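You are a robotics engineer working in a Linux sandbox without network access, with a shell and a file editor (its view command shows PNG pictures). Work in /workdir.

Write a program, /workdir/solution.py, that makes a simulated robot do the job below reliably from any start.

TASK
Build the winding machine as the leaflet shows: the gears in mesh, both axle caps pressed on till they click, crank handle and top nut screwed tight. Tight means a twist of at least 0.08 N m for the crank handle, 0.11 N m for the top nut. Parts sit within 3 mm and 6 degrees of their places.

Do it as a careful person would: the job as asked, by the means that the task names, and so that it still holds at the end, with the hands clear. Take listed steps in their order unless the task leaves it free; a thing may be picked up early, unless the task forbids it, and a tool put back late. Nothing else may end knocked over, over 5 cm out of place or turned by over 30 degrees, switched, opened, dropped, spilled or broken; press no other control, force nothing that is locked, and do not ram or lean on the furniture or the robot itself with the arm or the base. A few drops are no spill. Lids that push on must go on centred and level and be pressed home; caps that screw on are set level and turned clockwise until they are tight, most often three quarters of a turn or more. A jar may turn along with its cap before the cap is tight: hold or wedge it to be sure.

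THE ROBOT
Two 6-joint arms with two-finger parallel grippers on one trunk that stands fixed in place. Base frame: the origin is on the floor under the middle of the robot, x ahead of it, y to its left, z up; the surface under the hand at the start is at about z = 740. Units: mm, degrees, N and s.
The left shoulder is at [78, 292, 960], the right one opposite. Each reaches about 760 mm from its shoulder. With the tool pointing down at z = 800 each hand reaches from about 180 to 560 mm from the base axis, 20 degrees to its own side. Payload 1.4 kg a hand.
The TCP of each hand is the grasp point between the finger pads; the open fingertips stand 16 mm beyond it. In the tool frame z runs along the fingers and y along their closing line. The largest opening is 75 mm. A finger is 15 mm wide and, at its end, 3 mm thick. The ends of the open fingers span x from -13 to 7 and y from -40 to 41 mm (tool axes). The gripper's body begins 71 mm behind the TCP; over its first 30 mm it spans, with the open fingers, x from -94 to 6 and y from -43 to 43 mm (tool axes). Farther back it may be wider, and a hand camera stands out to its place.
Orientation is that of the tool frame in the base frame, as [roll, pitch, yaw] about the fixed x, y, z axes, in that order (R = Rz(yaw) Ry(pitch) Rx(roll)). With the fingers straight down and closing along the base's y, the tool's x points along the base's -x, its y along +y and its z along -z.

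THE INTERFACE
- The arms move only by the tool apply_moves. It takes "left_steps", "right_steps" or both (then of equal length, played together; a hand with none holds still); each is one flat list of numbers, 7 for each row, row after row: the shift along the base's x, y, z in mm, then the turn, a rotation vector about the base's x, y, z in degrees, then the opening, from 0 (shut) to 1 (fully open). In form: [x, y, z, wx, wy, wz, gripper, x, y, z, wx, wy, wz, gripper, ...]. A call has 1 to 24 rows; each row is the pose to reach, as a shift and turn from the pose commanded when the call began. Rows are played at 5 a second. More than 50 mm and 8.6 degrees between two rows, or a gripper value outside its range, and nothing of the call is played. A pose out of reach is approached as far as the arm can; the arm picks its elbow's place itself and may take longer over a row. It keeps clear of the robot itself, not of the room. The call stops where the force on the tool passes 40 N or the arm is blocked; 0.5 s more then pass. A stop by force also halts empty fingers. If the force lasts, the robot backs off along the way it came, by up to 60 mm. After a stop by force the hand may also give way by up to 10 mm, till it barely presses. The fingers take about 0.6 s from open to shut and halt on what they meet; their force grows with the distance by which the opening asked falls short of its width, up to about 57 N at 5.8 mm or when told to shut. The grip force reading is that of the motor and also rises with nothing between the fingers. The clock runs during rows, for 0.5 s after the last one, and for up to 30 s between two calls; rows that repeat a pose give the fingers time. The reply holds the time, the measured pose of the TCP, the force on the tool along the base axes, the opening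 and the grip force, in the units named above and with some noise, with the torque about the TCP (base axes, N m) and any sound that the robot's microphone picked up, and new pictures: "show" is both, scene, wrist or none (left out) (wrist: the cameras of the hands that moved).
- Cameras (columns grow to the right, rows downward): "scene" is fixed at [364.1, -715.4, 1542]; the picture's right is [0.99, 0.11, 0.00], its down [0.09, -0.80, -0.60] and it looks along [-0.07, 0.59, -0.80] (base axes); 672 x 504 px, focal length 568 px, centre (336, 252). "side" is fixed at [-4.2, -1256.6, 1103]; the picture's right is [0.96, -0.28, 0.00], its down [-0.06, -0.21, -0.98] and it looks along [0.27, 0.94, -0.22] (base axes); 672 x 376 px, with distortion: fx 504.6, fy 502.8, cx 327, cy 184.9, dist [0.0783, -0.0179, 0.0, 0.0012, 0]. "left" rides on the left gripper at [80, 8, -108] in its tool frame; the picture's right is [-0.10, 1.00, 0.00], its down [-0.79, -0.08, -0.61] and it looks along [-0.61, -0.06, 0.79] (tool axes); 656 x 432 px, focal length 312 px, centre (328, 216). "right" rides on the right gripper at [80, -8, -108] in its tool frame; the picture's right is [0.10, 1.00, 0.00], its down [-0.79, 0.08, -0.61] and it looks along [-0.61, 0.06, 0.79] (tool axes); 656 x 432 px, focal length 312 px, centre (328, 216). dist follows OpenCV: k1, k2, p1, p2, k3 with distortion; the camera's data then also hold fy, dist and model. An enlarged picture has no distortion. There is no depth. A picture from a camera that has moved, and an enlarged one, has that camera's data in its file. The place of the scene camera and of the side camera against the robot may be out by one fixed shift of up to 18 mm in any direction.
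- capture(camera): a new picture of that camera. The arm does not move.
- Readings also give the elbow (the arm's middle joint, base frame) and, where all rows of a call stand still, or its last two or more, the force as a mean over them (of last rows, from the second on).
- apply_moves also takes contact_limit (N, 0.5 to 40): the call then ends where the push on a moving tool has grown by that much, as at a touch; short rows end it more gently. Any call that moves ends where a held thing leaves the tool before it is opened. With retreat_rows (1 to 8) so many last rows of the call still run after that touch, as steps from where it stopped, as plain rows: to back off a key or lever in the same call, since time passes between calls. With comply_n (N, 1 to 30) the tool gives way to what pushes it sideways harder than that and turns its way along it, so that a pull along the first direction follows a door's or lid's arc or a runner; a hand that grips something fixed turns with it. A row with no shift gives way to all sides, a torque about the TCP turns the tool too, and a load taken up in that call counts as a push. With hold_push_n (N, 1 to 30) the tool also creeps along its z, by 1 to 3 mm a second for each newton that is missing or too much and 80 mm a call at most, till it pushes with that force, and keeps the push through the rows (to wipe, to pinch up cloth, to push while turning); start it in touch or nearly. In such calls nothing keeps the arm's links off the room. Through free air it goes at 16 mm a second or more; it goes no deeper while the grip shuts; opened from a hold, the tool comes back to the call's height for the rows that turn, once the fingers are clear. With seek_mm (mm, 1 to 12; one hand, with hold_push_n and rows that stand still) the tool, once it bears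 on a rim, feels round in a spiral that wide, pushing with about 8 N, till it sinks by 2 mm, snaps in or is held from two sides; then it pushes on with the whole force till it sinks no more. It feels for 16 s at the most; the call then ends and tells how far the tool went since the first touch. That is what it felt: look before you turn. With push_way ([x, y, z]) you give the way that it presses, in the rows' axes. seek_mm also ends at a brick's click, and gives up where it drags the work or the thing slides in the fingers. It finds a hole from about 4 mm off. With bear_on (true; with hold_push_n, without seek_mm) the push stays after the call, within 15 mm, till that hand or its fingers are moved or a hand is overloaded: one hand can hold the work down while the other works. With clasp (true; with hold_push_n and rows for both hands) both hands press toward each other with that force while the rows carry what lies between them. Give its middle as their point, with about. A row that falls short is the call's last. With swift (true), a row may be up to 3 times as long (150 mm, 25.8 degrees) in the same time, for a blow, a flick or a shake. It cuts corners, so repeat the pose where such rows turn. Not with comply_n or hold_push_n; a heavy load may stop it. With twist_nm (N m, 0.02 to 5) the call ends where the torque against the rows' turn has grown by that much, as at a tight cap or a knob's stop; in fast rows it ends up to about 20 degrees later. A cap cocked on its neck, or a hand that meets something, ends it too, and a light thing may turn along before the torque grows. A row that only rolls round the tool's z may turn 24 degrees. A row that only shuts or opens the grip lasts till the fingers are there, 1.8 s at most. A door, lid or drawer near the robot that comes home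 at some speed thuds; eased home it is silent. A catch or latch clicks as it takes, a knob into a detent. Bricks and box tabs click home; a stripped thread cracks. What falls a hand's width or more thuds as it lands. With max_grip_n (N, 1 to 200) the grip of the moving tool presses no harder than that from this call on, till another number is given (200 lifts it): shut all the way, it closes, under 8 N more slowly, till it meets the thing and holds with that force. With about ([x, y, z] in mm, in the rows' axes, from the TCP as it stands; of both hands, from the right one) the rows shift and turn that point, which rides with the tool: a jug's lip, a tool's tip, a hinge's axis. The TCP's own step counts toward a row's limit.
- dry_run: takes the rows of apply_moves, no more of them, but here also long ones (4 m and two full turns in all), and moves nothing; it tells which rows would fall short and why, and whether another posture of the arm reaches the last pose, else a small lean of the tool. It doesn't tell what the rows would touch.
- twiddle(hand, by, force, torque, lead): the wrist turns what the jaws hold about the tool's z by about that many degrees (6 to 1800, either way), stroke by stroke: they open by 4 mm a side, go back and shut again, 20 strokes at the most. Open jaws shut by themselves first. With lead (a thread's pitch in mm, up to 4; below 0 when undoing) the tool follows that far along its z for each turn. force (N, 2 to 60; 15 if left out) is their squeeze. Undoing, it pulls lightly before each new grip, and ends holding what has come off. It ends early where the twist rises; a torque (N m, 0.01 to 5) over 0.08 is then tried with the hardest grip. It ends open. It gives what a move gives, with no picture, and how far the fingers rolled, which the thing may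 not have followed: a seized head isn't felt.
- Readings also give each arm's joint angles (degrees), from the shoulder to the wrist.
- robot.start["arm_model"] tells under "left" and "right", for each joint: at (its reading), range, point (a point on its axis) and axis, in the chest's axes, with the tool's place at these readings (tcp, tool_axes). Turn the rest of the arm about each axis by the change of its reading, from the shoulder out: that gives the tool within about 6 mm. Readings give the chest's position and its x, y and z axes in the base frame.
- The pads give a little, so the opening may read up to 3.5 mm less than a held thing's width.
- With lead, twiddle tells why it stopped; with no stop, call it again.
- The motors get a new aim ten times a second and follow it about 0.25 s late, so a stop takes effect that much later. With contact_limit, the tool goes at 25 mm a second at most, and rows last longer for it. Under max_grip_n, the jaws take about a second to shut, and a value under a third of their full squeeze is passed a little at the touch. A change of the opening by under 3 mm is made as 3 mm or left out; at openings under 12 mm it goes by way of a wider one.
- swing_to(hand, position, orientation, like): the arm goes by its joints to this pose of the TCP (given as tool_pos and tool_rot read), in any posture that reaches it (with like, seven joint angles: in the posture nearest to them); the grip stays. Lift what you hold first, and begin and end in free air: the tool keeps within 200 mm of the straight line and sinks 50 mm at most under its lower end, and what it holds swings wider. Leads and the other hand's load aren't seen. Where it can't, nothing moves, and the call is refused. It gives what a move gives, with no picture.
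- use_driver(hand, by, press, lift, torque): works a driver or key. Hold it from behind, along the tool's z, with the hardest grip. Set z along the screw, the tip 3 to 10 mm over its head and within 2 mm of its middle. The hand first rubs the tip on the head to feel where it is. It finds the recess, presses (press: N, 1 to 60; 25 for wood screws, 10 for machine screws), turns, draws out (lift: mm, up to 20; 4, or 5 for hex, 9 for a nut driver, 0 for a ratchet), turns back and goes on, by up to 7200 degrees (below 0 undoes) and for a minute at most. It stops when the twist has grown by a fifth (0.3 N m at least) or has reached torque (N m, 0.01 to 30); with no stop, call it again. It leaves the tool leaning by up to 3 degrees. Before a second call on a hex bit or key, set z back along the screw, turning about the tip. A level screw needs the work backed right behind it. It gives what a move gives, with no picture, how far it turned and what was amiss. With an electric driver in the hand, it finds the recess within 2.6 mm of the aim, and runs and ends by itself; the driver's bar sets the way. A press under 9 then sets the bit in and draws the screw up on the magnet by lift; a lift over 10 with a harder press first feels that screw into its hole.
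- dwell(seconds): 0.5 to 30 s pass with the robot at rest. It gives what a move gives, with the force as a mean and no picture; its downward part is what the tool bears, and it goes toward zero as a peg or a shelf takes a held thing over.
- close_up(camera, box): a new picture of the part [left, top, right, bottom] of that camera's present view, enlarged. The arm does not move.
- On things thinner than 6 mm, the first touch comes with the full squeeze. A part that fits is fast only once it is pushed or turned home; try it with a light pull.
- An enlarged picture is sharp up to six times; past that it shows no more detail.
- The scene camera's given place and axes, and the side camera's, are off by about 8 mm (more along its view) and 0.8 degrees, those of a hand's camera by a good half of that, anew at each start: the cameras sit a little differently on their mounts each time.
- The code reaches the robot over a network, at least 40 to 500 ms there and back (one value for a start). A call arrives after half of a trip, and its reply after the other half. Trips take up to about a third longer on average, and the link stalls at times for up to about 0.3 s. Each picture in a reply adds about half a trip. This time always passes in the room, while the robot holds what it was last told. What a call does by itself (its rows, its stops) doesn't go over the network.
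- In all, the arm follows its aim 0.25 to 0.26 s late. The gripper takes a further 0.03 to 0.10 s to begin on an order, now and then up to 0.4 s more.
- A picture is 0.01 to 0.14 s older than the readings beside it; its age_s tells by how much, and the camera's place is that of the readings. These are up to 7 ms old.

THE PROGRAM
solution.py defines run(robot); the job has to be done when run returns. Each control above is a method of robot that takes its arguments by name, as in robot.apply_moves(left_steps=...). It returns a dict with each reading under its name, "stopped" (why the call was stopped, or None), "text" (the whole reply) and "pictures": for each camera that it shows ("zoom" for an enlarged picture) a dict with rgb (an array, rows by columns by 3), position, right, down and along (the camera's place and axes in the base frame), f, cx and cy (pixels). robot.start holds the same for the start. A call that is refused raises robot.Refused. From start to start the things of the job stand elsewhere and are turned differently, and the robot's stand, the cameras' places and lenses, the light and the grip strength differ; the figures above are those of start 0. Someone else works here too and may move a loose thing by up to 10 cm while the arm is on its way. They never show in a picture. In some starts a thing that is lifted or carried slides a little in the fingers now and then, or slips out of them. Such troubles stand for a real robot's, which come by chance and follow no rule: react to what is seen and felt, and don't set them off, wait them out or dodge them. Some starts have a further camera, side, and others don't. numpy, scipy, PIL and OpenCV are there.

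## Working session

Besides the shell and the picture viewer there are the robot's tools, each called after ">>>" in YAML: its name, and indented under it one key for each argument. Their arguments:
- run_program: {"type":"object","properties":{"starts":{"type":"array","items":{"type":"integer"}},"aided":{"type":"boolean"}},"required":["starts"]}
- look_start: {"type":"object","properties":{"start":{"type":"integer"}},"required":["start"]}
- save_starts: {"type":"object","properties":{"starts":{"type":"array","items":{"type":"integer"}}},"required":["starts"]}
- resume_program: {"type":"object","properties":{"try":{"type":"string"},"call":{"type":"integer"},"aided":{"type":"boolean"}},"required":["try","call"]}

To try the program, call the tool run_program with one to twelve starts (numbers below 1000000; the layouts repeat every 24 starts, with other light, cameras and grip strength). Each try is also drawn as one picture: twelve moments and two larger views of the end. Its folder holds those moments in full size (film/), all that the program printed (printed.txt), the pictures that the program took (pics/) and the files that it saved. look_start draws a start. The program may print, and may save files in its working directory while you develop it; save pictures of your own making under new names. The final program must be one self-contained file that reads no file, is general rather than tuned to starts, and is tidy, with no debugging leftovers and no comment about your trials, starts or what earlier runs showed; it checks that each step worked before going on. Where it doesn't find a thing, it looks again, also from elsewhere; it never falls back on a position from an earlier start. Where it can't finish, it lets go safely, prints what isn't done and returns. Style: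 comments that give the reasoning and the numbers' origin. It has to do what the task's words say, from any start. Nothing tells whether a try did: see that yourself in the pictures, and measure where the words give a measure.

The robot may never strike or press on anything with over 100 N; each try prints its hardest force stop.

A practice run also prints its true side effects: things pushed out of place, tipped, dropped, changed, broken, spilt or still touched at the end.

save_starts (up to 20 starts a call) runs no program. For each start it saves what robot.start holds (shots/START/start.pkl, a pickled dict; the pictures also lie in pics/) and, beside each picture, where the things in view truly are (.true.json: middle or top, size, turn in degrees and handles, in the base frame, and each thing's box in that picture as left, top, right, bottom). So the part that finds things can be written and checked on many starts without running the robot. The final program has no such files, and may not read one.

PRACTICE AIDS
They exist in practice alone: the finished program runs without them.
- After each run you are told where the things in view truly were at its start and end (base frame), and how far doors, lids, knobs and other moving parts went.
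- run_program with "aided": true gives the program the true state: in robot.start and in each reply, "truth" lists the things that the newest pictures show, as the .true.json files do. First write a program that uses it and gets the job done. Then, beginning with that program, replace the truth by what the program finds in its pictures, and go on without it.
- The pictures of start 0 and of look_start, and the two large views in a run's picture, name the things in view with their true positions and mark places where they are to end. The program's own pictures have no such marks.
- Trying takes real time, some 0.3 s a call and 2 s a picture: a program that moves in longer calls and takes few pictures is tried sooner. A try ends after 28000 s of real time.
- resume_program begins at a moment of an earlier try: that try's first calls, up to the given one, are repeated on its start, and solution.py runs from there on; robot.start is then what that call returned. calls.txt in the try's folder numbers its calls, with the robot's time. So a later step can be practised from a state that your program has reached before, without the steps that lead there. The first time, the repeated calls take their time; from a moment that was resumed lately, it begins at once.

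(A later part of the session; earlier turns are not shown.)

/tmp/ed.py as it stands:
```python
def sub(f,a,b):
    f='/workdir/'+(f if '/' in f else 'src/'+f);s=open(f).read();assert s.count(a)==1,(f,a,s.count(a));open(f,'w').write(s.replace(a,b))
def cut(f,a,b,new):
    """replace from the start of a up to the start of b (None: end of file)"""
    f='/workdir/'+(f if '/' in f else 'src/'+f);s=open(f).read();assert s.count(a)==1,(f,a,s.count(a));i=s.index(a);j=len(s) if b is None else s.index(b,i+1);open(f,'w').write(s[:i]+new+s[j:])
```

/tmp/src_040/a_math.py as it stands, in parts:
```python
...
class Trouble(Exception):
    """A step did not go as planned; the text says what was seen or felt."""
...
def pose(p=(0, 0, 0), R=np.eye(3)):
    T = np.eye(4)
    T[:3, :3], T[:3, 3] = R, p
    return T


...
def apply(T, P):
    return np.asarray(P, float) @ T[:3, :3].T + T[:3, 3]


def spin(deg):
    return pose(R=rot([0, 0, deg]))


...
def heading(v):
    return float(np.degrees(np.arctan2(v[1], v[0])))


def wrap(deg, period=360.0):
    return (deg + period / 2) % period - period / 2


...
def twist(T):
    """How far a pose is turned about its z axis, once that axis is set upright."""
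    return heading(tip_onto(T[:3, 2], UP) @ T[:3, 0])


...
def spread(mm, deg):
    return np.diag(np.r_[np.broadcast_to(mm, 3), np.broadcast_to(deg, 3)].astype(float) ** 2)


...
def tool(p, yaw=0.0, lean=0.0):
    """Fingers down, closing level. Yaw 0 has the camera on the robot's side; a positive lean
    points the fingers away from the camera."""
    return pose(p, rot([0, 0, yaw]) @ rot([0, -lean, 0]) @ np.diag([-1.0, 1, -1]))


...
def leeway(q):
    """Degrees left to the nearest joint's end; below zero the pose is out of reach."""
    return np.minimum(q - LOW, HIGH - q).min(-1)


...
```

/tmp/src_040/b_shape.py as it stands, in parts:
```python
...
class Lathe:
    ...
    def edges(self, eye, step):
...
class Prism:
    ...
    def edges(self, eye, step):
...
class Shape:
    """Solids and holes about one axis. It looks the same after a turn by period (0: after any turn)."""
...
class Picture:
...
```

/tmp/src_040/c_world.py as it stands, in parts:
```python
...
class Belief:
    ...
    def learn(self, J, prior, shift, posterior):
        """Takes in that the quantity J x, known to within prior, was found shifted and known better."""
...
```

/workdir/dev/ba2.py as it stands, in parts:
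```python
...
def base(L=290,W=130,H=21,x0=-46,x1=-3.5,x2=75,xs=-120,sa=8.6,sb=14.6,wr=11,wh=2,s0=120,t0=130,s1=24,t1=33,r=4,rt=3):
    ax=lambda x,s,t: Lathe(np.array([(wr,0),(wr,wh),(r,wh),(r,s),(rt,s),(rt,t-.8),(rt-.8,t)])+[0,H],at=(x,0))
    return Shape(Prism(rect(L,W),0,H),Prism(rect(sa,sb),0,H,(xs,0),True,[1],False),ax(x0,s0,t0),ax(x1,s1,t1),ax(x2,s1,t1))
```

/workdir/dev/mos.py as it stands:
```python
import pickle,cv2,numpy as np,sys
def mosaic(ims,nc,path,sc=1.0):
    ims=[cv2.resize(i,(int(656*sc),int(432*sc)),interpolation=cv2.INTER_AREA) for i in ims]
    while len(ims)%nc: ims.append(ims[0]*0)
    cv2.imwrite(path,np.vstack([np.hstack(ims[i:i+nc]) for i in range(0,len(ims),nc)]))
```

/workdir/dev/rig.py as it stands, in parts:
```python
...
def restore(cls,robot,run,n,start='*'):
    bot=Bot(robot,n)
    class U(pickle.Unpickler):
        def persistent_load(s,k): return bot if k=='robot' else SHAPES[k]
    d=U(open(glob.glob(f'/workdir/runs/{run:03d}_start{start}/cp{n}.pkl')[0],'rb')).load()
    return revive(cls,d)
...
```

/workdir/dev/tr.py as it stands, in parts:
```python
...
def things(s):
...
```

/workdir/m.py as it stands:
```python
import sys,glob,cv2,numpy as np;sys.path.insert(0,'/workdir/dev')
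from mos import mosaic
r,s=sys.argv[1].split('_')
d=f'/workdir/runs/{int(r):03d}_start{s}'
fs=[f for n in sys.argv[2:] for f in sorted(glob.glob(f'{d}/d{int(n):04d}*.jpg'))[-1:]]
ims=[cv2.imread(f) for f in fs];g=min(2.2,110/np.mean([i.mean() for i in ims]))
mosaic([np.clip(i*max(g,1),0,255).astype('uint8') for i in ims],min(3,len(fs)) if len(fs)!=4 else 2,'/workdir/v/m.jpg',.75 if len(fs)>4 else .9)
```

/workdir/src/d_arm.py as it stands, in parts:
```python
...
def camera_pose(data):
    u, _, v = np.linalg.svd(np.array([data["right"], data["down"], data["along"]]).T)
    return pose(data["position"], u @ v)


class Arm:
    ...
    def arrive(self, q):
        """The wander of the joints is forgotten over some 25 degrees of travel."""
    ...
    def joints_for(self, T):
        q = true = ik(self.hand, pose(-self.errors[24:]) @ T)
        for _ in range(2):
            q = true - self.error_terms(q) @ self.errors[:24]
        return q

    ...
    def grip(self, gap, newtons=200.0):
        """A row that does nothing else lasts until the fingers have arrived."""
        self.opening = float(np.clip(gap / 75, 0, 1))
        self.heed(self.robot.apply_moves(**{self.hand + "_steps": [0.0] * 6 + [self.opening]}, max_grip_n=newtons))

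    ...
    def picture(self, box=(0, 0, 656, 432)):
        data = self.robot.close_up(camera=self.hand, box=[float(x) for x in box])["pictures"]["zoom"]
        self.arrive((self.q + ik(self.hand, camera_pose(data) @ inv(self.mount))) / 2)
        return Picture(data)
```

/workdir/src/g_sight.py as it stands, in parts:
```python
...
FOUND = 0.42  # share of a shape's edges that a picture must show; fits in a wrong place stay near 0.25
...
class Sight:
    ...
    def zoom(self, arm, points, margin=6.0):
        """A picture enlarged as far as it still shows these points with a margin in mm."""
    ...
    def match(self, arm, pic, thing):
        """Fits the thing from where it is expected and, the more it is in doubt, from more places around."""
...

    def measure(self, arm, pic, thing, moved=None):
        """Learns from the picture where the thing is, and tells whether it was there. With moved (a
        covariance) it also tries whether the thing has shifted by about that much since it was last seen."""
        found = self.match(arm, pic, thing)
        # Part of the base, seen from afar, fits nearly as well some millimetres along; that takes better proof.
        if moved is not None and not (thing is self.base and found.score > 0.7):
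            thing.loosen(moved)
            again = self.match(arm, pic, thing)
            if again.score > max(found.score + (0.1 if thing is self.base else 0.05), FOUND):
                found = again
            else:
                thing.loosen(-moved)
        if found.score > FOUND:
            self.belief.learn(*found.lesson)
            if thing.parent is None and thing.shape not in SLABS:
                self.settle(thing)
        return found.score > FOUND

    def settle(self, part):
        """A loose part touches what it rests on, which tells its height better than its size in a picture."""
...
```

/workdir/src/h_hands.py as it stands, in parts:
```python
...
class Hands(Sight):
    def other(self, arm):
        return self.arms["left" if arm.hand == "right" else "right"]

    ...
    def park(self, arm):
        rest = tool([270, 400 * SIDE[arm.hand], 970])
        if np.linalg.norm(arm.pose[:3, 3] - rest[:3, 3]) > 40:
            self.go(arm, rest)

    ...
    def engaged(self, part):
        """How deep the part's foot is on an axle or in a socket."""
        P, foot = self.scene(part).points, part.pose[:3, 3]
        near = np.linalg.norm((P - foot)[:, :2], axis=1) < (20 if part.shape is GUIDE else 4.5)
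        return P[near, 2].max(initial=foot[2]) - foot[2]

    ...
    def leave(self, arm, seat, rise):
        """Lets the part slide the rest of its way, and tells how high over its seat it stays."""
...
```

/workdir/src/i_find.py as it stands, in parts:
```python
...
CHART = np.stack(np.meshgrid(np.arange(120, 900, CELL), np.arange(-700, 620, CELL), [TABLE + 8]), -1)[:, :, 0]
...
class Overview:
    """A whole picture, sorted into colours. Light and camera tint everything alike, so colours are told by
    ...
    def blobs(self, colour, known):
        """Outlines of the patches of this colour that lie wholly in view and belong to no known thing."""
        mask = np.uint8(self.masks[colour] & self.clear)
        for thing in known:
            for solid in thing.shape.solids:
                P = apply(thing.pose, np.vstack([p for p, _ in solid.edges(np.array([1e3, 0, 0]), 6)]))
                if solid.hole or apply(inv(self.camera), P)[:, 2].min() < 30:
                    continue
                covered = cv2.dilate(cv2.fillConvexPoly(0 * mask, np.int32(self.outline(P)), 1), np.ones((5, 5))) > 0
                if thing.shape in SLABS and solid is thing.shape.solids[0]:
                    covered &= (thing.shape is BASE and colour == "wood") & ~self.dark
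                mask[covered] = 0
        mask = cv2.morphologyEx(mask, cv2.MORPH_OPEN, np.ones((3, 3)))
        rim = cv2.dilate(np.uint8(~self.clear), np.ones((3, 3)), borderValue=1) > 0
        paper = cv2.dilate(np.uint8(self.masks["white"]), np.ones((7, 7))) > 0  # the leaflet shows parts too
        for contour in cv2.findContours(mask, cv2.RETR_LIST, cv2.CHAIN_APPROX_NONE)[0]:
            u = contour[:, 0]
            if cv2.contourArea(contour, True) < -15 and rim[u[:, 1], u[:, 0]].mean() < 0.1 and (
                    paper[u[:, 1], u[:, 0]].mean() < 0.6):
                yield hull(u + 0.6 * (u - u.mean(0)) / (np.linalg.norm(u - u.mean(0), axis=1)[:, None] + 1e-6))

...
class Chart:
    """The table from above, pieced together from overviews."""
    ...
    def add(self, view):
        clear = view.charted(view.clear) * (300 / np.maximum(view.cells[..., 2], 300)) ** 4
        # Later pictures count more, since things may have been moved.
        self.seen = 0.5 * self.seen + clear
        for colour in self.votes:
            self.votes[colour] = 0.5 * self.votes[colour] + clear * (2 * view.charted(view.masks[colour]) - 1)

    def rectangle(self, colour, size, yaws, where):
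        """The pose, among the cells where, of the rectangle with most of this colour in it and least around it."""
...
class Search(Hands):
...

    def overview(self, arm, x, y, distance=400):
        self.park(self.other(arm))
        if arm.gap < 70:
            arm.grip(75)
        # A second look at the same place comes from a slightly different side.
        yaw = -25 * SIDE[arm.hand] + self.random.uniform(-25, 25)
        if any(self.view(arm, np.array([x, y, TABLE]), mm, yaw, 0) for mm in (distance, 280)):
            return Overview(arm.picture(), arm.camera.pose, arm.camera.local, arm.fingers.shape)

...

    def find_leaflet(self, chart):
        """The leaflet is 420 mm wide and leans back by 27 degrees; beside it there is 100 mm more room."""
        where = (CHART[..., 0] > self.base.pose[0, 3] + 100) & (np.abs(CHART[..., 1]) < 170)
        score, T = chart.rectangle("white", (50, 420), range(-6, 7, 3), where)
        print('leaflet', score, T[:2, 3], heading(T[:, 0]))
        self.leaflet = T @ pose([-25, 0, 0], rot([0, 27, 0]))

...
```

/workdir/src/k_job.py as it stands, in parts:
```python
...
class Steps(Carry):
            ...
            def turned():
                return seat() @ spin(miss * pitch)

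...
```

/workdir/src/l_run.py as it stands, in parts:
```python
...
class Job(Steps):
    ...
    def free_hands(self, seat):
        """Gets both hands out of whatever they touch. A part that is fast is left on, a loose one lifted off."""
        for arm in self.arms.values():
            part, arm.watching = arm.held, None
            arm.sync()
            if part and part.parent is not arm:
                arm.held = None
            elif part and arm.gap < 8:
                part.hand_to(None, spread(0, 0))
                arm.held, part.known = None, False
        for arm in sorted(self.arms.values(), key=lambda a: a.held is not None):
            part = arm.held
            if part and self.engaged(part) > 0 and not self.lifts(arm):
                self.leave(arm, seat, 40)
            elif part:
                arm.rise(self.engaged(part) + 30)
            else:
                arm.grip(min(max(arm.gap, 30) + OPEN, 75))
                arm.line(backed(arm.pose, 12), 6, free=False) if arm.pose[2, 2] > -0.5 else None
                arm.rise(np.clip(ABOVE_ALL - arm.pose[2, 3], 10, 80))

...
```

```bash
cd /workdir; PYTHONPATH=/tmp python3 - <<'E'
from ed import *
sub('i_find.py','''            for solid in thing.shape.solids:
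''','''            for solid in (s for s in thing.shape.solids if not s.hole):
''')
sub('i_find.py','if solid.hole or apply(inv(self.camera), P)','if apply(inv(self.camera), P)')
E
grep -h "^CMP\|^== check\|TRUE\|^TROUBLE" runs/041_start10/log.txt | cut -c1-260; sed -n '/===== yarn plate/,$p' runs/041_start10/log.txt | grep -v "^tries\|^rect\|^flips" | cut -c1-130 | head -90
```

```text
== checkpoint 66  t=140 real=150 cpu=40
CMP base -2,-2,-0 t0/0 y0 | t board -2,-4,-0 t0/0 y-0 | t board -3,2,-1 t0/0 y0 | le gear -3,-3,-3 t0/0 y-1 | er gear -5,-5,1 t13/13 y-0 | ge gear -3,-5,-3 t6/6 y-1 | rst cap -3,-4,-2 t0/0 | ond cap -4,-5,0 t23/24 | n plate -1,1,-3 t1/0 y-1 | ng core -3,-1,4 t
   TRUE spindle gear: in base [-46.04  -0.39] foot 3.0 top 71.0 yaw 10.0 tilt 0 base [523.0, -115.0] -178.0 0
== checkpoint 145  t=286 real=299 cpu=55
   TRUE idler gear: in base [-3.03 -0.89] foot 3.0 top 25.0 yaw 118.0 tilt 0 base [523.0, -115.0] -178.0 0
== checkpoint 215  t=411 real=424 cpu=73
   TRUE large gear: in base [75.06  0.38] foot 3.0 top 25.0 yaw -57.0 tilt 0 base [523.0, -115.0] -178.0 0
== checkpoint 275  t=513 real=539 cpu=95
   TRUE first cap: in base [-3.   0.1] foot 26.0 top 40.0 yaw -46.0 tilt 0 base [523.0, -115.0] -178.0 0
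== checkpoint 325  t=600 real=627 cpu=99
   TRUE second cap: in base [75.06  0.38] foot 26.0 top 40.0 yaw -41.0 tilt 0 base [523.0, -115.0] -178.0 0
== checkpoint 371  t=681 real=704 cpu=104
TROUBLE 424 the yarn plate is not where it was ['build:93', 'put_plate:69', 'lower:218', 'check:162', 'see:72', '__init__:15']
TROUBLE 444 the yarn plate is not where it was ['build:89', 'recover:65', 'height:241', '__init__:15']
TROUBLE 450 the base is not where it was ['build:91', 'see_gear:222', 'see:72', '__init__:15']
TROUBLE 465 the base is not where it was ['build:91', 'see_gear:222', 'see:72', '__init__:15']
TROUBLE 479 the base is not where it was ['build:91', 'see_gear:222', 'see:72', '__init__:15']
TROUBLE 490 the base is not where it was ['build:91', 'see_gear:222', 'see:72', '__init__:15']
TROUBLE 501 the base is not where it was ['build:91', 'see_gear:222', 'see:72', '__init__:15']
TROUBLE 501 the yarn plate could not be fitted ['build:101']
===== yarn plate
   373 r base     f482 sc 0.80 d [ 0.8 -0.4 -0.1  0.   0.1  0. ] 0.2s
   374 r dle gear f1270 sc 0.78 d [ 0.2  0.3  0.1 -0.3  1.7 -0.8] 1.3s
   379 l rn plate f1496 sc 0.66 d [-2.7 -5.3 -1.1  0.  -0.1 -0.5] 0.3s
 379 find yarn plate -> 
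   383 l rn plate f843 sc 0.61 0.61 d [-0.4  0.6 -0.6  0.1  0.  -0. ] 0.6s
   386 l rn plate f865 sc 0.57 0.57 d [-0.4 -0.1 -0.2 -0.   0.  -0. ] 0.6s
   388 l rn plate f850 sc 0.47 0.48 d [-0.6 -0.  -0.1  0.  -0.1  0. ] 0.6s
 393 clasp left yarn plate 38.7 -> 
   396 l rn plate f846 sc 0.57 0.56 d [ 0.   0.8 -0.4  0.2 -0.1  0.4] 0.5s
 396 take left yarn plate 38.7 -> 1.00
   399 l rn plate f868 sc 0.54 0.49 d [ 0.  -0.  -0.1  0.1  0.  -0. ] 0.4s
   401 r base     f448 sc 0.72 d [-0.2 -1.6 -1.1  0.2 -0.1  0. ] 0.1s
 402 bring left 105.0 -> 
   403 l rn plate f868 sc 0.56 0.45 d [ 0.  0. -0.  0.  0. -0.] 0.4s
   404 r base     f780 sc 0.69 d [ 0.2 -0.1 -0.2  0.  -0.   0. ] 0.1s
   404 r dle gear f780 sc 0.69 d [ 0.1 -0.   0.2  0.  -0.2  0. ] 0.1s
   404 r rn plate f780 sc 0.65 d [-2.   0.2 -0.8 -0.1 -0.1 -0.2] 0.1s
   405 l base     f558 sc 0.72 d [ 0.9 -0.4 -0.1  0.   0.1  0. ] 0.1s
   405 l dle gear f558 sc 0.00 d [0. 0. 0. 0. 0. 0.] FAILED
   407 l rn plate f870 sc 0.59 0.46 d [ 0.   0.  -0.   0.1  0.1 -0. ] 0.4s
   408 r base     f1249 sc 0.76 d [ 0.1  0.  -0.3 -0.  -0.   0. ] 0.2s
   408 r dle gear f1249 sc 0.73 d [ 0.1 -0.1  0.  -0.  -0.1  0.1] 0.1s
   408 r rn plate f1249 sc 0.60 d [-0.6 -0.6  0.3 -0.  -0.1 -0. ] 0.1s
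   409 l base     f557 sc 0.80 d [-0.4 -0.  -0.2  0.1  0.1  0. ] 0.1s
   409 l dle gear f557 sc 0.75 d [-0.1 -0.2 -0.  -0.1  0.  -0.2] 0.0s
   411 l rn plate f870 sc 0.56 0.49 d [ 0.  0.  0.  0.  0. -0.] 0.4s
   412 r base     f1291 sc 0.80 d [ 0.   0.  -0.1  0.  -0.   0. ] 0.2s
   412 r dle gear f1291 sc 0.80 d [-0.  -0.  -0.  -0.1 -0.   0.1] 0.1s
   412 r rn plate f1291 sc 0.59 d [ 0.1 -0.3  0.   0.  -0.   0. ] 0.1s
   413 l base     f554 sc 0.81 d [-0.1 -0.1 -0.1  0.   0.   0. ] 0.1s
   413 l dle gear f554 sc 0.78 d [-0.1 -0.1  0.  -0.1  0.  -0.1] 0.1s
   420 l rn plate f864 sc 0.47 0.46 d [ 0.  -0.1 -0.1  0.5  0.  -0.1] 0.5s
   421 r base     f1292 sc 0.81 d [ 0.  -0.  -0.4  0.  -0.1  0. ] 0.2s
   421 r dle gear f1292 sc 0.73 d [ 0.  -0.  -0.  -0.2 -0.1  0. ] 0.1s
   421 r rn plate f1292 sc 0.60 d [ 0.3 -0.7  0.5 -0.1 -0.1  0.4] 0.2s
   422 l base     f546 sc 0.81 d [ 0.5 -0.6 -0.1  0.1  0.3  0.1] 0.2s
   422 l dle gear f546 sc 0.79 d [-0.  -0.1  0.1 -0.1  0.1 -0.2] 0.1s
 422 lower left 20.4 90.0 2.5 0.0 -> 19.93
 422 enter left 27.4 7.0 90.0 -> 
   424 l rn plate f863 sc 0.41 0.44 d [0. 0. 0. 0. 0. 0.] FAILED
TROUBLE 424 the yarn plate is not where it was ['build:93', 'put_plate:69', 'lower:218', 'check:162', 'see:72', '__init__:15']
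At the yarn plate: the yarn plate is not where it was.
rose 2.410356551242444
   433 l base     f534 sc 0.77 d [-0.8 -1.2  0.3 -0.   0.2  0. ] 0.2s
   434 l rn plate f885 sc 0.57 d [ 0.2 -0.2 -0.2  0.   0.3 -0.3] 0.3s
 435 leave left 40.0 -> -0.23
   441 r base     f625 sc 0.59 d [ 1.4 -1.4 -3.6 -0.1  1.7 -0.9] 1.1s
   443 r base     f869 sc 0.56 0.57 d [ 0.3 -0.2 -0.6  0.  -0.   0.1] 0.9s
   444 r rn plate f1424 sc 0.13 d [0. 0. 0. 0. 0. 0.] FAILED
TROUBLE 444 the yarn plate is not where it was ['build:89', 'recover:65', 'height:241', '__init__:15']
   446 r base     f481 sc 0.44 0.44 d [ 0.9 -0.3 -0.7  0.   0.1  0. ] 0.9s
   447 r dle gear f1182 sc 0.10 d [0. 0. 0. 0. 0. 0.] FAILED
   450 l base     f423 sc 0.38 0.38 d [0. 0. 0. 0. 0. 0.] FAILED
TROUBLE 450 the base is not where it was ['build:91', 'see_gear:222', 'see:72', '__init__:15']
At the yarn plate: the base is not where it was.
   463 r base     f587 sc 0.61 d [-1.5  0.6  0.2 -0.1  1.6 -1. ] 0.9s
   465 r base     f478 sc 0.42 0.44 d [0. 0. 0. 0. 0. 0.] FAILED
TROUBLE 465 the base is not where it was ['build:91', 'see_gear:222', 'see:72', '__init__:15']
At the yarn plate: the base is not where it was.
   477 r base     f587 sc 0.62 d [-1.9  0.4  0.3 -0.1  1.6 -0.9] 1.0s
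   479 r base     f479 sc 0.39 0.43 d [0. 0. 0. 0. 0. 0.] FAILED
TROUBLE 479 the base is not where it was ['build:91', 'see_gear:222', 'see:72', '__init__:15']
At the yarn plate: the base is not where it was.
   488 r base     f598 sc 0.62 d [-2.2  0.9  1.  -0.1  1.6 -1. ] 1.0s
   490 r base     f479 sc 0.39 0.43 d [0. 0. 0. 0. 0. 0.] FAILED
TROUBLE 490 the base is not where it was ['build:91', 'see_gear:222', 'see:72', '__init__:15']
At the yarn plate: the base is not where it was.
   499 r base     f598 sc 0.62 d [-2.1  0.9  0.8 -0.1  1.6 -1. ] 0.6s
   501 r base     f479 sc 0.36 0.46 d [0. 0. 0. 0. 0. 0.] FAILED
TROUBLE 501 the base is not where it was ['build:91', 'see_gear:222', 'see:72', '__init__:15']
At the yarn plate: the base is not where it was.
TROUBLE 501 the yarn plate could not be fitted ['build:101']
Traceback (most recent call last):
  File "/workdir/dev/rig.py", line 89, in run
    try: f(robot)
         ~^^^^^^^
  File "solution.py", line 9, in run
    whole(w)
    ~~~~~^^^
  File "/workdir/dev/rig.py", line 70, in whole
    print('=====',st[0]);w.build(*st)
                         ~~~~~~~^^^^^
  File "/workdir/src/l_run.py", line 101, in build
    raise Trouble(f"the {name} could not be fitted")
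a_math.Trouble: the yarn plate could not be fitted
```

```bash
cd /workdir; python3 m.py 41_10 424 434 441 443 444 450; sed -n '/^ 435 leave/,$p' runs/041_start10/log.txt | head -14 | cut -c1-150
```

```text
 435 leave left 40.0 -> -0.23
rect base 0.63348025 [576. -80.] 8.0
flips [(0.7832170476198983, 0.4803678191937026), (0.8659032290956195, 0.5911669994419314)]
   441 r base     f625 sc 0.59 d [ 1.4 -1.4 -3.6 -0.1  1.7 -0.9] 1.1s
   443 r base     f869 sc 0.56 0.57 d [ 0.3 -0.2 -0.6  0.  -0.   0.1] 0.9s
   444 r rn plate f1424 sc 0.13 d [0. 0. 0. 0. 0. 0.] FAILED
TROUBLE 444 the yarn plate is not where it was ['build:89', 'recover:65', 'height:241', '__init__:15']
   446 r base     f481 sc 0.44 0.44 d [ 0.9 -0.3 -0.7  0.   0.1  0. ] 0.9s
   447 r dle gear f1182 sc 0.10 d [0. 0. 0. 0. 0. 0.] FAILED
   450 l base     f423 sc 0.38 0.38 d [0. 0. 0. 0. 0. 0.] FAILED
TROUBLE 450 the base is not where it was ['build:91', 'see_gear:222', 'see:72', '__init__:15']
At the yarn plate: the base is not where it was.
rect base 0.56863016 [548. -76.] 8.0
flips [(0.5361069040944649, 0.3864244510178823), (0.7547985562075827, 0.48556040169358355)]
```

View /workdir/v/m.jpg

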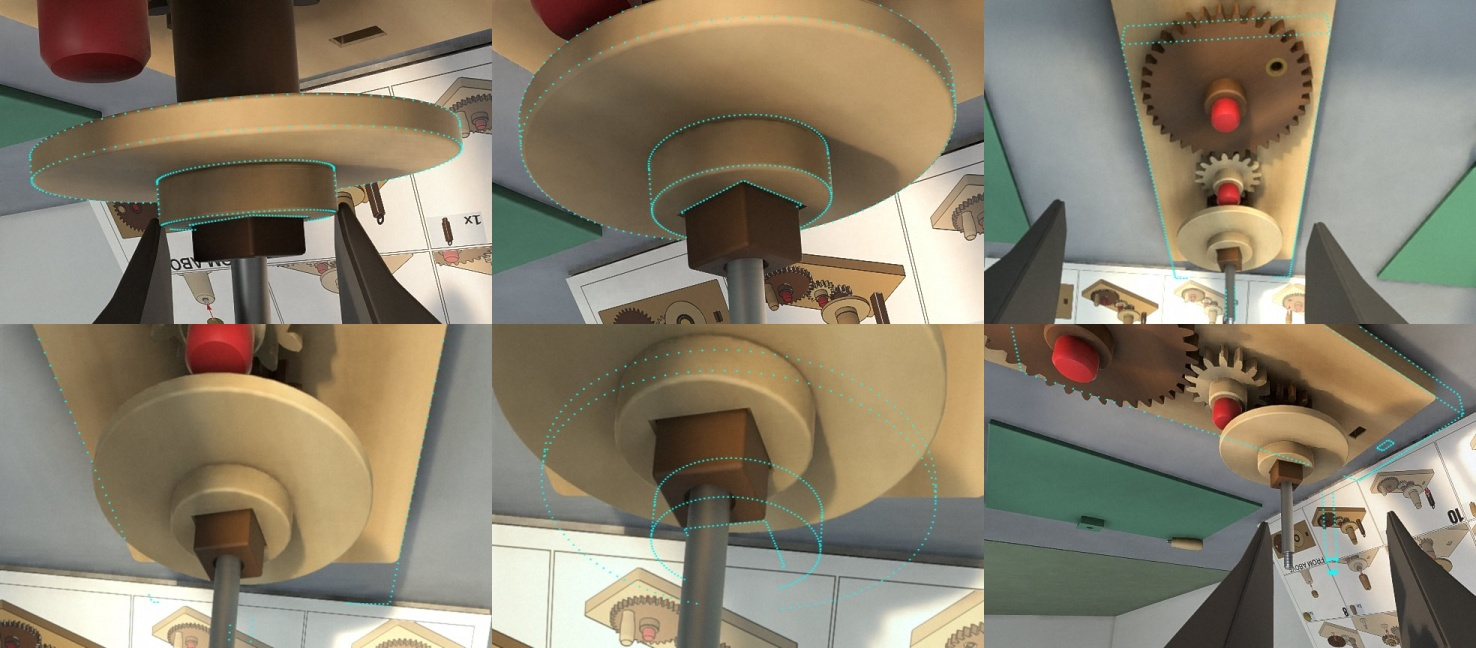

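```bash
cd /workdir; cat > /tmp/t5.py <<'E'
import glob,re
rows=[]
for f in sorted(glob.glob('/workdir/runs/04[01]_*/log.txt')):
    L=open(f).read().splitlines()
    for i,l in enumerate(L):
        if l.startswith('flips'):
            t=eval(l[6:]);b=max(t);o=min(t)
            rows.append((L[i-1].split()[1][:4],f.split('/')[3][1:3]+'_'+f.split('/')[3][9:],round(b[1],2),round(b[0]-b[1],2),round(o[0]-o[1],2)))
for k in ('base','righ','left'): print(k,' '.join(f'{r[1]}:{r[2]}/{r[3]}/{r[4]}' for r in rows if r[0]==k))
E
python3 /tmp/t5.py; grep -n "^ *43[0-9]\|^ *440" runs/041_start10/calls.txt | cut -c1-220
```

```text
base 40_0:0.78/0.76/0.12 40_0:0.55/0.3/0.29 40_0:0.61/0.28/0.27 40_0:0.61/0.24/0.29 40_0:0.56/0.34/0.25 40_0:0.76/0.39/0.18 40_1:0.75/0.74/0.16 40_1:0.71/0.54/0.29 40_1:0.51/0.33/0.3 40_1:0.59/0.31/0.24 40_1:0.72/0.33/0.13 40_1:0.68/0.45/0.29 40_1:0.66/0.36/0.16 40_1:0.73/0.36/0.14 40_2:0.82/0.81/0.3 40_2:0.82/0.36/0.2 40_2:0.67/0.34/0.21 40_2:0.82/0.36/0.21 40_2:0.54/0.26/0.2 40_2:0.68/0.35/0.24 40_2:0.68/0.33/0.16 40_3:0.84/0.81/0.33 40_3:0.85/0.81/0.32 40_3:0.51/0.23/0.23 40_3:0.89/0.25/0.17 40_3:0.91/0.19/0.14 40_4:0.82/0.78/0.12 40_4:0.76/0.43/0.21 40_4:0.58/0.39/0.21 40_4:0.69/0.39/0.2 40_4:0.71/0.36/0.25 40_4:0.74/0.4/0.18 40_4:0.66/0.42/0.16 40_6:0.83/0.81/0.16 40_6:0.71/0.62/0.26 40_6:0.82/0.4/0.22 40_6:0.6/0.39/0.22 40_6:0.71/0.34/0.14 40_6:0.71/0.34/0.15 40_6:0.82/0.4/0.22 41_0:0.78/0.75/0.28 41_1:0.75/0.74/0.17 41_10:0.79/0.76/0.2 41_10:0.59/0.27/0.3 41_10:0.49/0.27/0.15 41_10:0.61/0.2/0.29 41_10:0.55/0.3/0.17 41_10:0.62/0.21/0.24 41_10:0.62/0.22/0.26 41_10:0.62/0.21/0.26 41_11:0.38/0.28/0.28 41_11:0.47/0.36/0.25 41_11:0.29/0.25/0.14 41_11:0.35/0.24/0.24 41_11:0.8/0.74/0.18 41_12:0.86/0.84/0.1 41_2:0.82/0.81/0.32 41_4:0.82/0.79/0.14 41_5:0.75/0.72/0.12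 41_6:0.83/0.8/0.32 41_7:0.78/0.76/0.36 41_8:0.82/0.77/0.18 41_9:0.79/0.73/0.12
righ 40_0:0.73/0.4/0.16 40_1:0.63/0.47/0.04 40_2:0.65/0.52/0.23 40_3:0.75/0.42/0.03 40_4:0.8/0.35/0.2 40_6:0.76/0.62/0.29 41_0:0.72/0.38/0.16 41_1:0.64/0.31/0.02 41_10:0.6/0.39/0.15 41_11:0.8/0.33/0.17 41_12:0.72/0.34/0.31 41_2:0.65/0.52/0.22 41_4:0.8/0.43/0.21 41_5:0.73/0.31/0.23 41_6:0.75/0.62/0.24 41_7:0.77/0.56/0.12 41_8:0.78/0.42/0.14 41_9:0.69/0.65/0.19
left 40_0:0.69/0.24/0.07 40_1:0.75/0.3/0.06 40_2:0.68/0.25/0.12 40_3:0.76/0.35/0.06 40_4:0.72/0.2/0.01 40_6:0.71/0.18/0.02 41_0:0.7/0.25/0.07 41_1:0.75/0.32/0.07 41_10:0.76/0.38/0.04 41_11:0.76/0.4/0.07 41_12:0.7/0.36/0.06 41_2:0.68/0.29/0.08 41_4:0.71/0.2/0.02 41_5:0.73/0.19/0.03 41_6:0.72/0.2/0.01 41_7:0.71/0.41/0.06 41_8:0.79/0.17/0.05 41_9:0.74/0.34/0.11
430:430 787.1 s apply_moves
431:431 788.4 s apply_moves
432:432 791.5 s apply_moves
433:433 791.9 s close_up
434:434 792.7 s close_up
435:435 798.2 s apply_moves
436:436 804.1 s apply_moves
437:437 805.8 s apply_moves
438:438 807.1 s apply_moves
439:439 810.6 s apply_moves
440:440 811.1 s close_up
```

```bash
cd /workdir; cat > /tmp/e5.py <<'E'
from ed import *
f='i_find.py'
cut(f,'    def overview(self','    def find_leaflet','''    def overview(self, arm, x, y, distance=400, yaw=None):
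        self.park(self.other(arm))
        if arm.gap < 70:
            arm.grip(75)
        # A second look at the same place comes from a slightly different side.
        yaw = (-25 * SIDE[arm.hand] if yaw is None else yaw) + self.random.uniform(-25, 25)
        if any(self.view(arm, np.array([x, y, TABLE]), mm, yaw, 0) for mm in (distance, 280)):
            return Overview(arm.picture(), arm.camera.pose, arm.camera.local, arm.fingers.shape)

    def find_slab(self, arm, slab, x, y):
        """Finds the base or a board near this place: its rectangle by colour, then its pose by edges."""
        colour, size, chart = "wood" if slab is self.base else "green", 2 * slab.shape.hi[:2], Chart()
        near = (np.linalg.norm(CHART[..., :2] - [x, y], axis=-1) < 230) & (CHART[..., 0] > 250)
        aim, yaw, slab.known = np.array([x, y]), None, False
        for shift in ((0, 0), (0, 0), (110, 0), (0, 0), (-80, 0), (0, 0), (0, 130), (0, -130), (0, 0)):
            view = self.overview(arm, *(aim + shift), yaw=yaw)
            if view is None:
                continue
            chart.add(view)
            score, T = chart.rectangle(colour, size, range(0, 180, 4), near)
            print('rect', slab.name, score, T[:2, 3], heading(T[:, 0]))
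            centred, aim = np.linalg.norm(T[:2, 3] - aim - shift) < 120, T[:2, 3] if score > 0.3 else aim
            if score > 0.4 and centred and self.fit_slab(arm, self.zoom(arm, apply(T, slab.shape.corners), 45), slab, T):
                return
            if score > 0.4 and slab is self.base:
                # Both its ends show best when it lies across the picture.
                yaw = wrap(heading(T[:, 1]) + 25 * SIDE[arm.hand], 180) - 25 * SIDE[arm.hand]
        raise Trouble(f"the {slab.name} is not to be seen")

    def fit_slab(self, arm, pic, slab, T):
        """The long sides alone fit either way round and anywhere along; what stands on the slab decides."""
        turn, tries = np.kron(np.eye(2), T[:3, :3]), []
        cov = turn @ spread((12, 10, 0.2), (0.05, 0.05, 4)) @ turn.T
        for along in (0, 25, -25, 50, -50)[:5 if slab is self.base else 1]:
            for way in (0, 180):
                slab.put(T @ spin(way) @ pose([along, 0, 0]), cov)
                found = self.match(arm, pic, slab)
                tries.append((found.score, self.fittings(pic, slab, found.pose), found))
            if max(min(t[:2]) for t in tries) > 0.65:
                break
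        print('flips', [(round(t[0], 2), round(t[1], 2)) for t in tries])
        score, fittings, found = max(tries, key=lambda t: t[0] + t[1])
        if score < 0.55 or fittings < 0.45 * (slab is self.base):
            slab.known = False
        else:
            slab.put(pose([*(arm.camera.pose @ found.pose)[:2, 3], TABLE]) @ spin(twist(arm.camera.pose @ found.pose)), cov / 4)
            slab.known = self.measure(arm, pic, slab)
        return slab.known

    def fittings(self, pic, slab, T):
        """The share that shows of the edges of what stands on a slab at this pose in the camera's frame."""
        parts = [(t.shape, T @ t.local) for t in self.things.values() if t.parent is slab]
        fits = [fit(shape, P, pic, P, spread(0.7, 0.2), [(slab.shape, T)] + [p for p in parts if p[1] is not P], (1.5, 0.8))
                for shape, P in [(Shape(*slab.shape.solids[1:]), T)] + parts]
        return np.average([f[1] for f in fits], weights=[min(f[3], 60) + 1e-6 for f in fits])

''')
sub('g_sight.py','''        if found.score > FOUND:
            self.belief.learn(*found.lesson)
            if thing.parent is None and thing.shape not in SLABS:
                self.settle(thing)
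        return found.score > FOUND
''','''        # A held part is sought only where it should be; seen edge-on, it shows few of its edges.
        seen = found.score > (0.33 if thing is arm.held else FOUND)
        if seen:
            self.belief.learn(*found.lesson)
            if thing.parent is None and thing.shape not in SLABS:
                self.settle(thing)
        return seen
''')
sub('l_run.py','self.leave(arm, seat, 40)','self.leave(arm, seat, self.engaged(part) + 30)')
E
PYTHONPATH=/tmp python3 /tmp/e5.py; ls runs/041_start10/pics | sed -n '200,206p'; cat > /tmp/t6.py <<'E'
import sys;sys.path.insert(0,'/workdir/dev')
from rig import *
import json,re
from PIL import Image
class R: start={};Refused=Exception
VERB[0]=0
def load(run,s,n):
    f=glob.glob(f'/workdir/runs/{run:03d}_start{s}/pics/{n:03d}_zoom.*g')[0];d=json.load(open(f.rsplit('.',1)[0]+'.json'));d['rgb']=np.array(Image.open(f).convert('RGB'));return d
if __name__=='__main__':
    print(json.load(open(glob.glob('/workdir/runs/041_start10/pics/441*zoom.json')[0])))
E
python3 /tmp/t6.py
```

```text
241_zoom.png
245_zoom.json
245_zoom.png
246_zoom.json
246_zoom.png
247_zoom.json
247_zoom.pngTraceback (most recent call last):
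  File "/tmp/t6.py", line 10, in <module>
    print(json.load(open(glob.glob('/workdir/runs/041_start10/pics/441*zoom.json')[0])))
                         ~~~~~~~~~~~~~~~~~~~~~~~~~~~~~~~~~~~~~~~~~~~~~~~~~~~~~~~~~^^^
IndexError: list index out of range
```

```bash
cd /workdir; ls runs/041_start10/pics | tail -8; ls runs/041_start10/pics | wc -l; cat runs/041_start10/pics/247_zoom.json | head -c 600; grep -c close_up runs/041_start10/calls.txt; df -h /workdir | tail -1
```

```text
543_zoom.json
543_zoom.png
551_zoom.json
551_zoom.png
552_zoom.json
552_zoom.png
554_zoom.json
554_zoom.png
412
{"position": [398.1, -147.4, 824.2], "right": [-0.2544, 0.9615, -0.1042], "down": [0.2155, 0.1613, 0.9631], "along": [0.9427, 0.2226, -0.2483], "f": 484.7, "cx": 331.0, "cy": 336.0, "age_s": 0.103}202
/dev/vda        252G  4.3G   77G   6% /
```

```bash
cd /workdir; cat > /tmp/t6.py <<'E'
import sys;sys.path.insert(0,'/workdir/dev')
from rig import *
import json,re
from PIL import Image
class R: start={};Refused=Exception
VERB[0]=0
def load(run,s,n):
    D=f'/workdir/runs/{run:03d}_start{s}'
    calls=[int(l.split()[0]) for l in open(D+'/calls.txt') if 'close_up' in l]
    fs=sorted(glob.glob(D+'/pics/*_zoom.json'),key=lambda f:int(f.split('/')[-1].split('_')[0]))
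    f=fs[calls.index(n)];d=json.load(open(f));d['rgb']=np.array(Image.open(f[:-4]+'png').convert('RGB'));return d
def at(w,d):
    cam=camera_pose(d)
    arm=min(w.arms.values(),key=lambda a:-leeway(ik(a.hand,cam@inv(a.mount))) if False else np.linalg.norm(a.mount[1,3]-0)*0+0 if False else 0)
    return cam
if __name__=='__main__':
  for run,s,cp in ((41,10,371),(40,1,427),(40,0,413),(40,4,373),(40,2,475)):
    L=open(f'/workdir/runs/{run:03d}_start{s}/log.txt').read().splitlines()
    ev=[(L[i-1],L[i+1]) for i,l in enumerate(L) if l.startswith('flips') and 'rect base' in L[i-1] and re.match(r' +\d+ [lr] base',L[i+1]) and int(L[i+1].split()[0])>cp]
    for r,m in ev[:3]:
        w=restore(Job,R,run,cp,s);n=int(m.split()[0]);arm=w.arms['left' if m.split()[1]=='l' else 'right']
        if run==41: p=w.things['yarn plate'];p.put(inv(w.base.pose)@w.steps[5][1](),spread(.3,1),w.base)
        g=re.match(r'rect base (\S+) \[ *(\S+) +(\S+) *\] (\S+)',r);T=pose([float(g[2]),float(g[3]),740])@spin(float(g[4]))
        for k in (n-1,n):
            d=load(run,s,k);arm.arrive(ik(arm.hand,camera_pose(d)@inv(arm.mount)));t=time.time()
            w.other(arm).arrive(w.other(arm).joints_for(tool([270,-400*SIDE[arm.hand],970])))
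            ok=w.fit_slab(arm,Picture(d),w.base,T);print('  ->',run,s,k,'old',m.split()[5],ok,w.base.pose[:2,3].round(0),round(heading(w.base.pose[:,0])),f'{time.time()-t:.0f}s')
E
mkdir -p /tmp/w; cd /tmp/w; python3 /tmp/t6.py 2>&1 | sed 's/np.float64//g' | cut -c1-190
```

```text
flips [(0.54, (0.37)), (0.59, (0.29)), (0.57, (0.33)), (0.6, (0.4)), (0.57, (0.33)), (0.58, (0.29)), (0.58, (0.47)), (0.75, (0.67))]
  -> 41 10 440 old 0.59 True [536. -86.] -170 6s
flips [(0.48, (0.22)), (0.59, (0.19)), (0.52, (0.3)), (0.84, (0.3)), (0.59, (0.24)), (0.56, (0.21)), (0.55, (0.49)), (0.85, (0.75))]
  -> 41 10 441 old 0.59 True [536. -86.] -170 7s
flips [(0.54, (0.27)), (0.56, (0.26)), (0.5, (0.29)), (0.81, (0.67))]
  -> 41 10 462 old 0.61 True [535. -87.] -170 3s
flips [(0.5, (0.22)), (0.62, (0.2)), (0.46, (0.24)), (0.86, (0.74))]
  -> 41 10 463 old 0.61 True [536. -87.] -170 4s
flips [(0.53, (0.27)), (0.54, (0.26)), (0.51, (0.29)), (0.76, (0.69))]
  -> 41 10 476 old 0.62 True [536. -87.] -170 4s
flips [(0.49, (0.21)), (0.63, (0.21)), (0.45, (0.25)), (0.84, (0.74))]
  -> 41 10 477 old 0.62 True [536. -87.] -170 4s
flips [(0.58, (0.34)), (0.48, (0.27)), (0.82, (0.74)), (0.5, (0.32))]
  -> 40 1 441 old 0.59 True [457.  58.] 130 3s
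flips [(0.59, (0.3)), (0.51, (0.23)), (0.85, (0.79)), (0.52, (0.26))]
  -> 40 1 442 old 0.59 True [457.  58.] 130 4s
flips [(0.74, (0.68)), (0.69, (0.19))]
  -> 40 1 532 old 0.72 True [455.  58.] 131 2s
flips [(0.72, (0.73)), (0.64, (0.14))]
  -> 40 1 533 old 0.72 True [456.  58.] 131 2s
flips [(0.62, (0.75)), (0.5, (0.31)), (0.65, (0.75)), (0.44, (0.33)), (0.54, (0.32)), (0.53, (0.31)), (0.56, (0.34)), (0.42, (0.27)), (0.5, (0.28)), (0.51, (0.28))]
  -> 40 1 575 old 0.68 True [457.  57.] 130 10s
flips [(0.67, (0.79)), (0.54, (0.26))]
  -> 40 1 576 old 0.68 True [457.  57.] 130 3s
flips [(0.56, (0.31)), (0.54, (0.28)), (0.68, (0.73)), (0.49, (0.23))]
  -> 40 0 455 old 0.55 True [385. -14.] 141 5s
flips [(0.56, (0.34)), (0.52, (0.22)), (0.74, (0.75)), (0.49, (0.25))]
  -> 40 0 456 old 0.55 True [385. -14.] 141 5s
flips [(0.6, (0.32)), (0.54, (0.29)), (0.72, (0.72)), (0.53, (0.27))]
  -> 40 0 469 old 0.61 True [385. -14.] 141 5s
flips [(0.62, (0.23)), (0.53, (0.22)), (0.8, (0.75)), (0.51, (0.22))]
  -> 40 0 470 old 0.61 True [385. -14.] 141 4s
flips [(0.6, (0.27)), (0.56, (0.27)), (0.71, (0.55)), (0.53, (0.27)), (0.5, (0.23)), (0.58, (0.28)), (0.59, (0.3)), (0.56, (0.31)), (0.51, (0.25)), (0.62, (0.29))]
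  -> 40 0 514 old 0.61 True [385. -14.] 141 13s
flips [(0.61, (0.23)), (0.54, (0.21)), (0.81, (0.74)), (0.52, (0.2))]
  -> 40 0 515 old 0.61 True [385. -14.] 141 7s
flips [(0.65, (0.76)), (0.47, (0.24)), (0.52, (0.35)), (0.57, (0.35)), (0.78, (0.77)), (0.5, (0.31))]
  -> 40 4 469 old 0.58 True [431. -62.] 11 7s
flips [(0.64, (0.82)), (0.58, (0.2)), (0.47, (0.25)), (0.8, (0.25)), (0.85, (0.83)), (0.53, (0.22))]
  -> 40 4 470 old 0.58 True [431. -62.] 11 7s
flips [(0.7, (0.78)), (0.58, (0.29))]
  -> 40 4 542 old 0.69 True [430. -62.] 11 2s
flips [(0.73, (0.79)), (0.64, (0.21))]
  -> 40 4 543 old 0.69 True [431. -62.] 11 2s
flips [(0.64, (0.69)), (0.52, (0.28)), (0.41, (0.32)), (0.49, (0.25)), (0.58, (0.69)), (0.48, (0.29)), (0.43, (0.3)), (0.43, (0.27)), (0.42, (0.25)), (0.44, (0.29))]
  -> 40 4 652 old 0.71 True [431. -60.] 11 7s
flips [(0.67, (0.75)), (0.61, (0.2))]
  -> 40 4 653 old 0.71 True [431. -60.] 11 2s
flips [(0.7, (0.3)), (0.81, (0.76))]
  -> 40 2 513 old 0.82 True [497. -49.] -70 2s
flips [(0.66, (0.24)), (0.81, (0.78))]
  -> 40 2 514 old 0.82 True [497. -50.] -70 3s
flips [(0.42, (0.23)), (0.65, (0.74)), (0.57, (0.28)), (0.45, (0.28)), (0.42, (0.26)), (0.74, (0.74))]
  -> 40 2 527 old 0.67 True [497. -50.] -70 4s
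flips [(0.48, (0.2)), (0.68, (0.77))]
  -> 40 2 528 old 0.67 True [497. -50.] -70 2s
flips [(0.66, (0.3)), (0.78, (0.76))]
  -> 40 2 577 old 0.82 True [497. -49.] -70 2s
flips [(0.68, (0.25)), (0.82, (0.78))]
  -> 40 2 578 old 0.82 True [498. -49.] -70 2s
```

```bash
cd /workdir; cat > /tmp/e6.py <<'E'
from ed import *
cut('i_find.py','    def fittings(self','    def find_leaflet','')
sub('i_find.py','self.fittings(pic, slab, found.pose)','self.fittings(arm, pic, slab, found.pose)')
sub('i_find.py','fittings < 0.45 * (slab is self.base)','fittings < 0.52 * (slab is self.base)')
sub('g_sight.py','''    def measure(self, arm, pic, thing, moved=None):''','''    def fittings(self, arm, pic, slab, T):
        """The share that shows of the edges of what stands on a slab, at this pose in the camera's frame:
        about 0.75 if the pose is right and 0.3 if not. Gear teeth are left out, since they may have turned."""
        parts = [(t.shape, T @ t.local) for t in self.things.values() if t.parent is slab]
        hands = [(t.shape, inv(arm.camera.pose) @ t.pose) for a in self.arms.values() for t in (a.fingers, a.held) if t]
        fits = [fit(shape, P, pic, P, spread(0.7, 0.2), [(slab.shape, T)] + hands + [p for p in parts if p[1] is not P], (1.5, 0.8))
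                for shape, P in [(Shape(*slab.shape.solids[1:]), T)] + parts if shape not in (LARGE, IDLER)]
        return np.average([f[1] for f in fits] + [0.5], weights=[min(f[3], 60) * (f[1] > 0) for f in fits] + [10])

    def measure(self, arm, pic, thing, moved=None):''')
E
PYTHONPATH=/tmp python3 /tmp/e6.py; cat > /tmp/t7.py <<'E'
import sys;sys.path.insert(0,'/workdir/dev')
from rig import *
class R: start={};Refused=Exception
for run,s,cp in ((40,3,1200),(41,10,371),(40,1,427)):
    w=restore(Job,R,run,cp,s);L=pickle.load(open(f'/workdir/runs/{run:03d}_start{s}/log.pkl','rb'));out=[];held=None
    for e in L:
        if e['held']: held=(e['name'],e['hand'],e['n'])
        if e['name']!='base' or e['score']>0.72 or not e['ok']: continue
        arm=w.arms[e['hand']];arm.arrive(e['q']);arm.pose=e['cam']@inv(arm.camera.local);arm.fingers.shape.gap=e['gap']
        o=w.other(arm);o.pose=tool([270,400*SIDE[o.hand],970]);o.held=arm.held=None
        B=e['all']['base'];w.base.local=B
        for n,t in w.things.items():
            if t.shape in SLABS or n not in e['all']: continue
            l=inv(B)@e['all'][n];t.parent=None;t.local=e['all'][n]
            if held and held[0]==n and e['n']-held[2]<4: arm.held=t
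            elif abs(l[1,3])<45 and abs(l[0,3])<130 and l[2,3]>3: t.parent=w.base;t.local=l
        pic=Picture(dict(rgb=cv2.imdecode(e['jpg'],1),f=e['f'],cx=e['c'][0]+.5,cy=e['c'][1]+.5))
        out.append(f"{e['n']}:{e['score']:.2f}/{w.fittings(arm,pic,w.base,e['T']):.2f}")
    print(run,s,*out)
E
cd /tmp/w; python3 /tmp/t7.py
```

```text
40 3 396:0.71/0.75 400:0.72/0.72 477:0.54/0.64 995:0.65/0.74 999:0.63/0.75 1005:0.61/0.75 1011:0.71/0.73
41 10 93:0.71/0.62 404:0.69/0.72 405:0.72/0.68 441:0.59/0.20 443:0.57/0.13 446:0.44/0.23 463:0.61/0.21 477:0.62/0.20 488:0.62/0.20 499:0.62/0.21
40 1 83:0.59/0.58 143:0.71/0.67 291:0.66/0.66 297:0.70/0.63 301:0.72/0.65 307:0.71/0.65 370:0.71/0.76 442:0.59/0.32 444:0.64/0.75 470:0.68/0.68 475:0.63/0.41 478:0.51/0.27 488:0.48/0.24 502:0.62/0.19 506:0.63/0.18 510:0.50/0.18 520:0.50/0.20 576:0.68/0.74 605:0.68/0.72 608:0.69/0.70 613:0.63/0.36 616:0.47/0.26 626:0.45/0.24 630:0.65/0.24 634:0.55/0.25 644:0.47/0.26 648:0.65/0.22 652:0.66/0.23 662:0.48/0.23 674:0.66/0.69 716:0.68/0.69 719:0.69/0.70 724:0.62/0.34 727:0.53/0.26 737:0.46/0.26 741:0.68/0.22 745:0.67/0.26 755:0.49/0.23 759:0.68/0.24 763:0.69/0.25 773:0.49/0.23 791:0.69/0.72 794:0.70/0.72 799:0.62/0.33 802:0.53/0.25 812:0.48/0.27 816:0.64/0.27 820:0.66/0.27 830:0.47/0.25 834:0.68/0.22 835:0.70/0.32 838:0.66/0.25 839:0.72/0.36 848:0.49/0.29
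```

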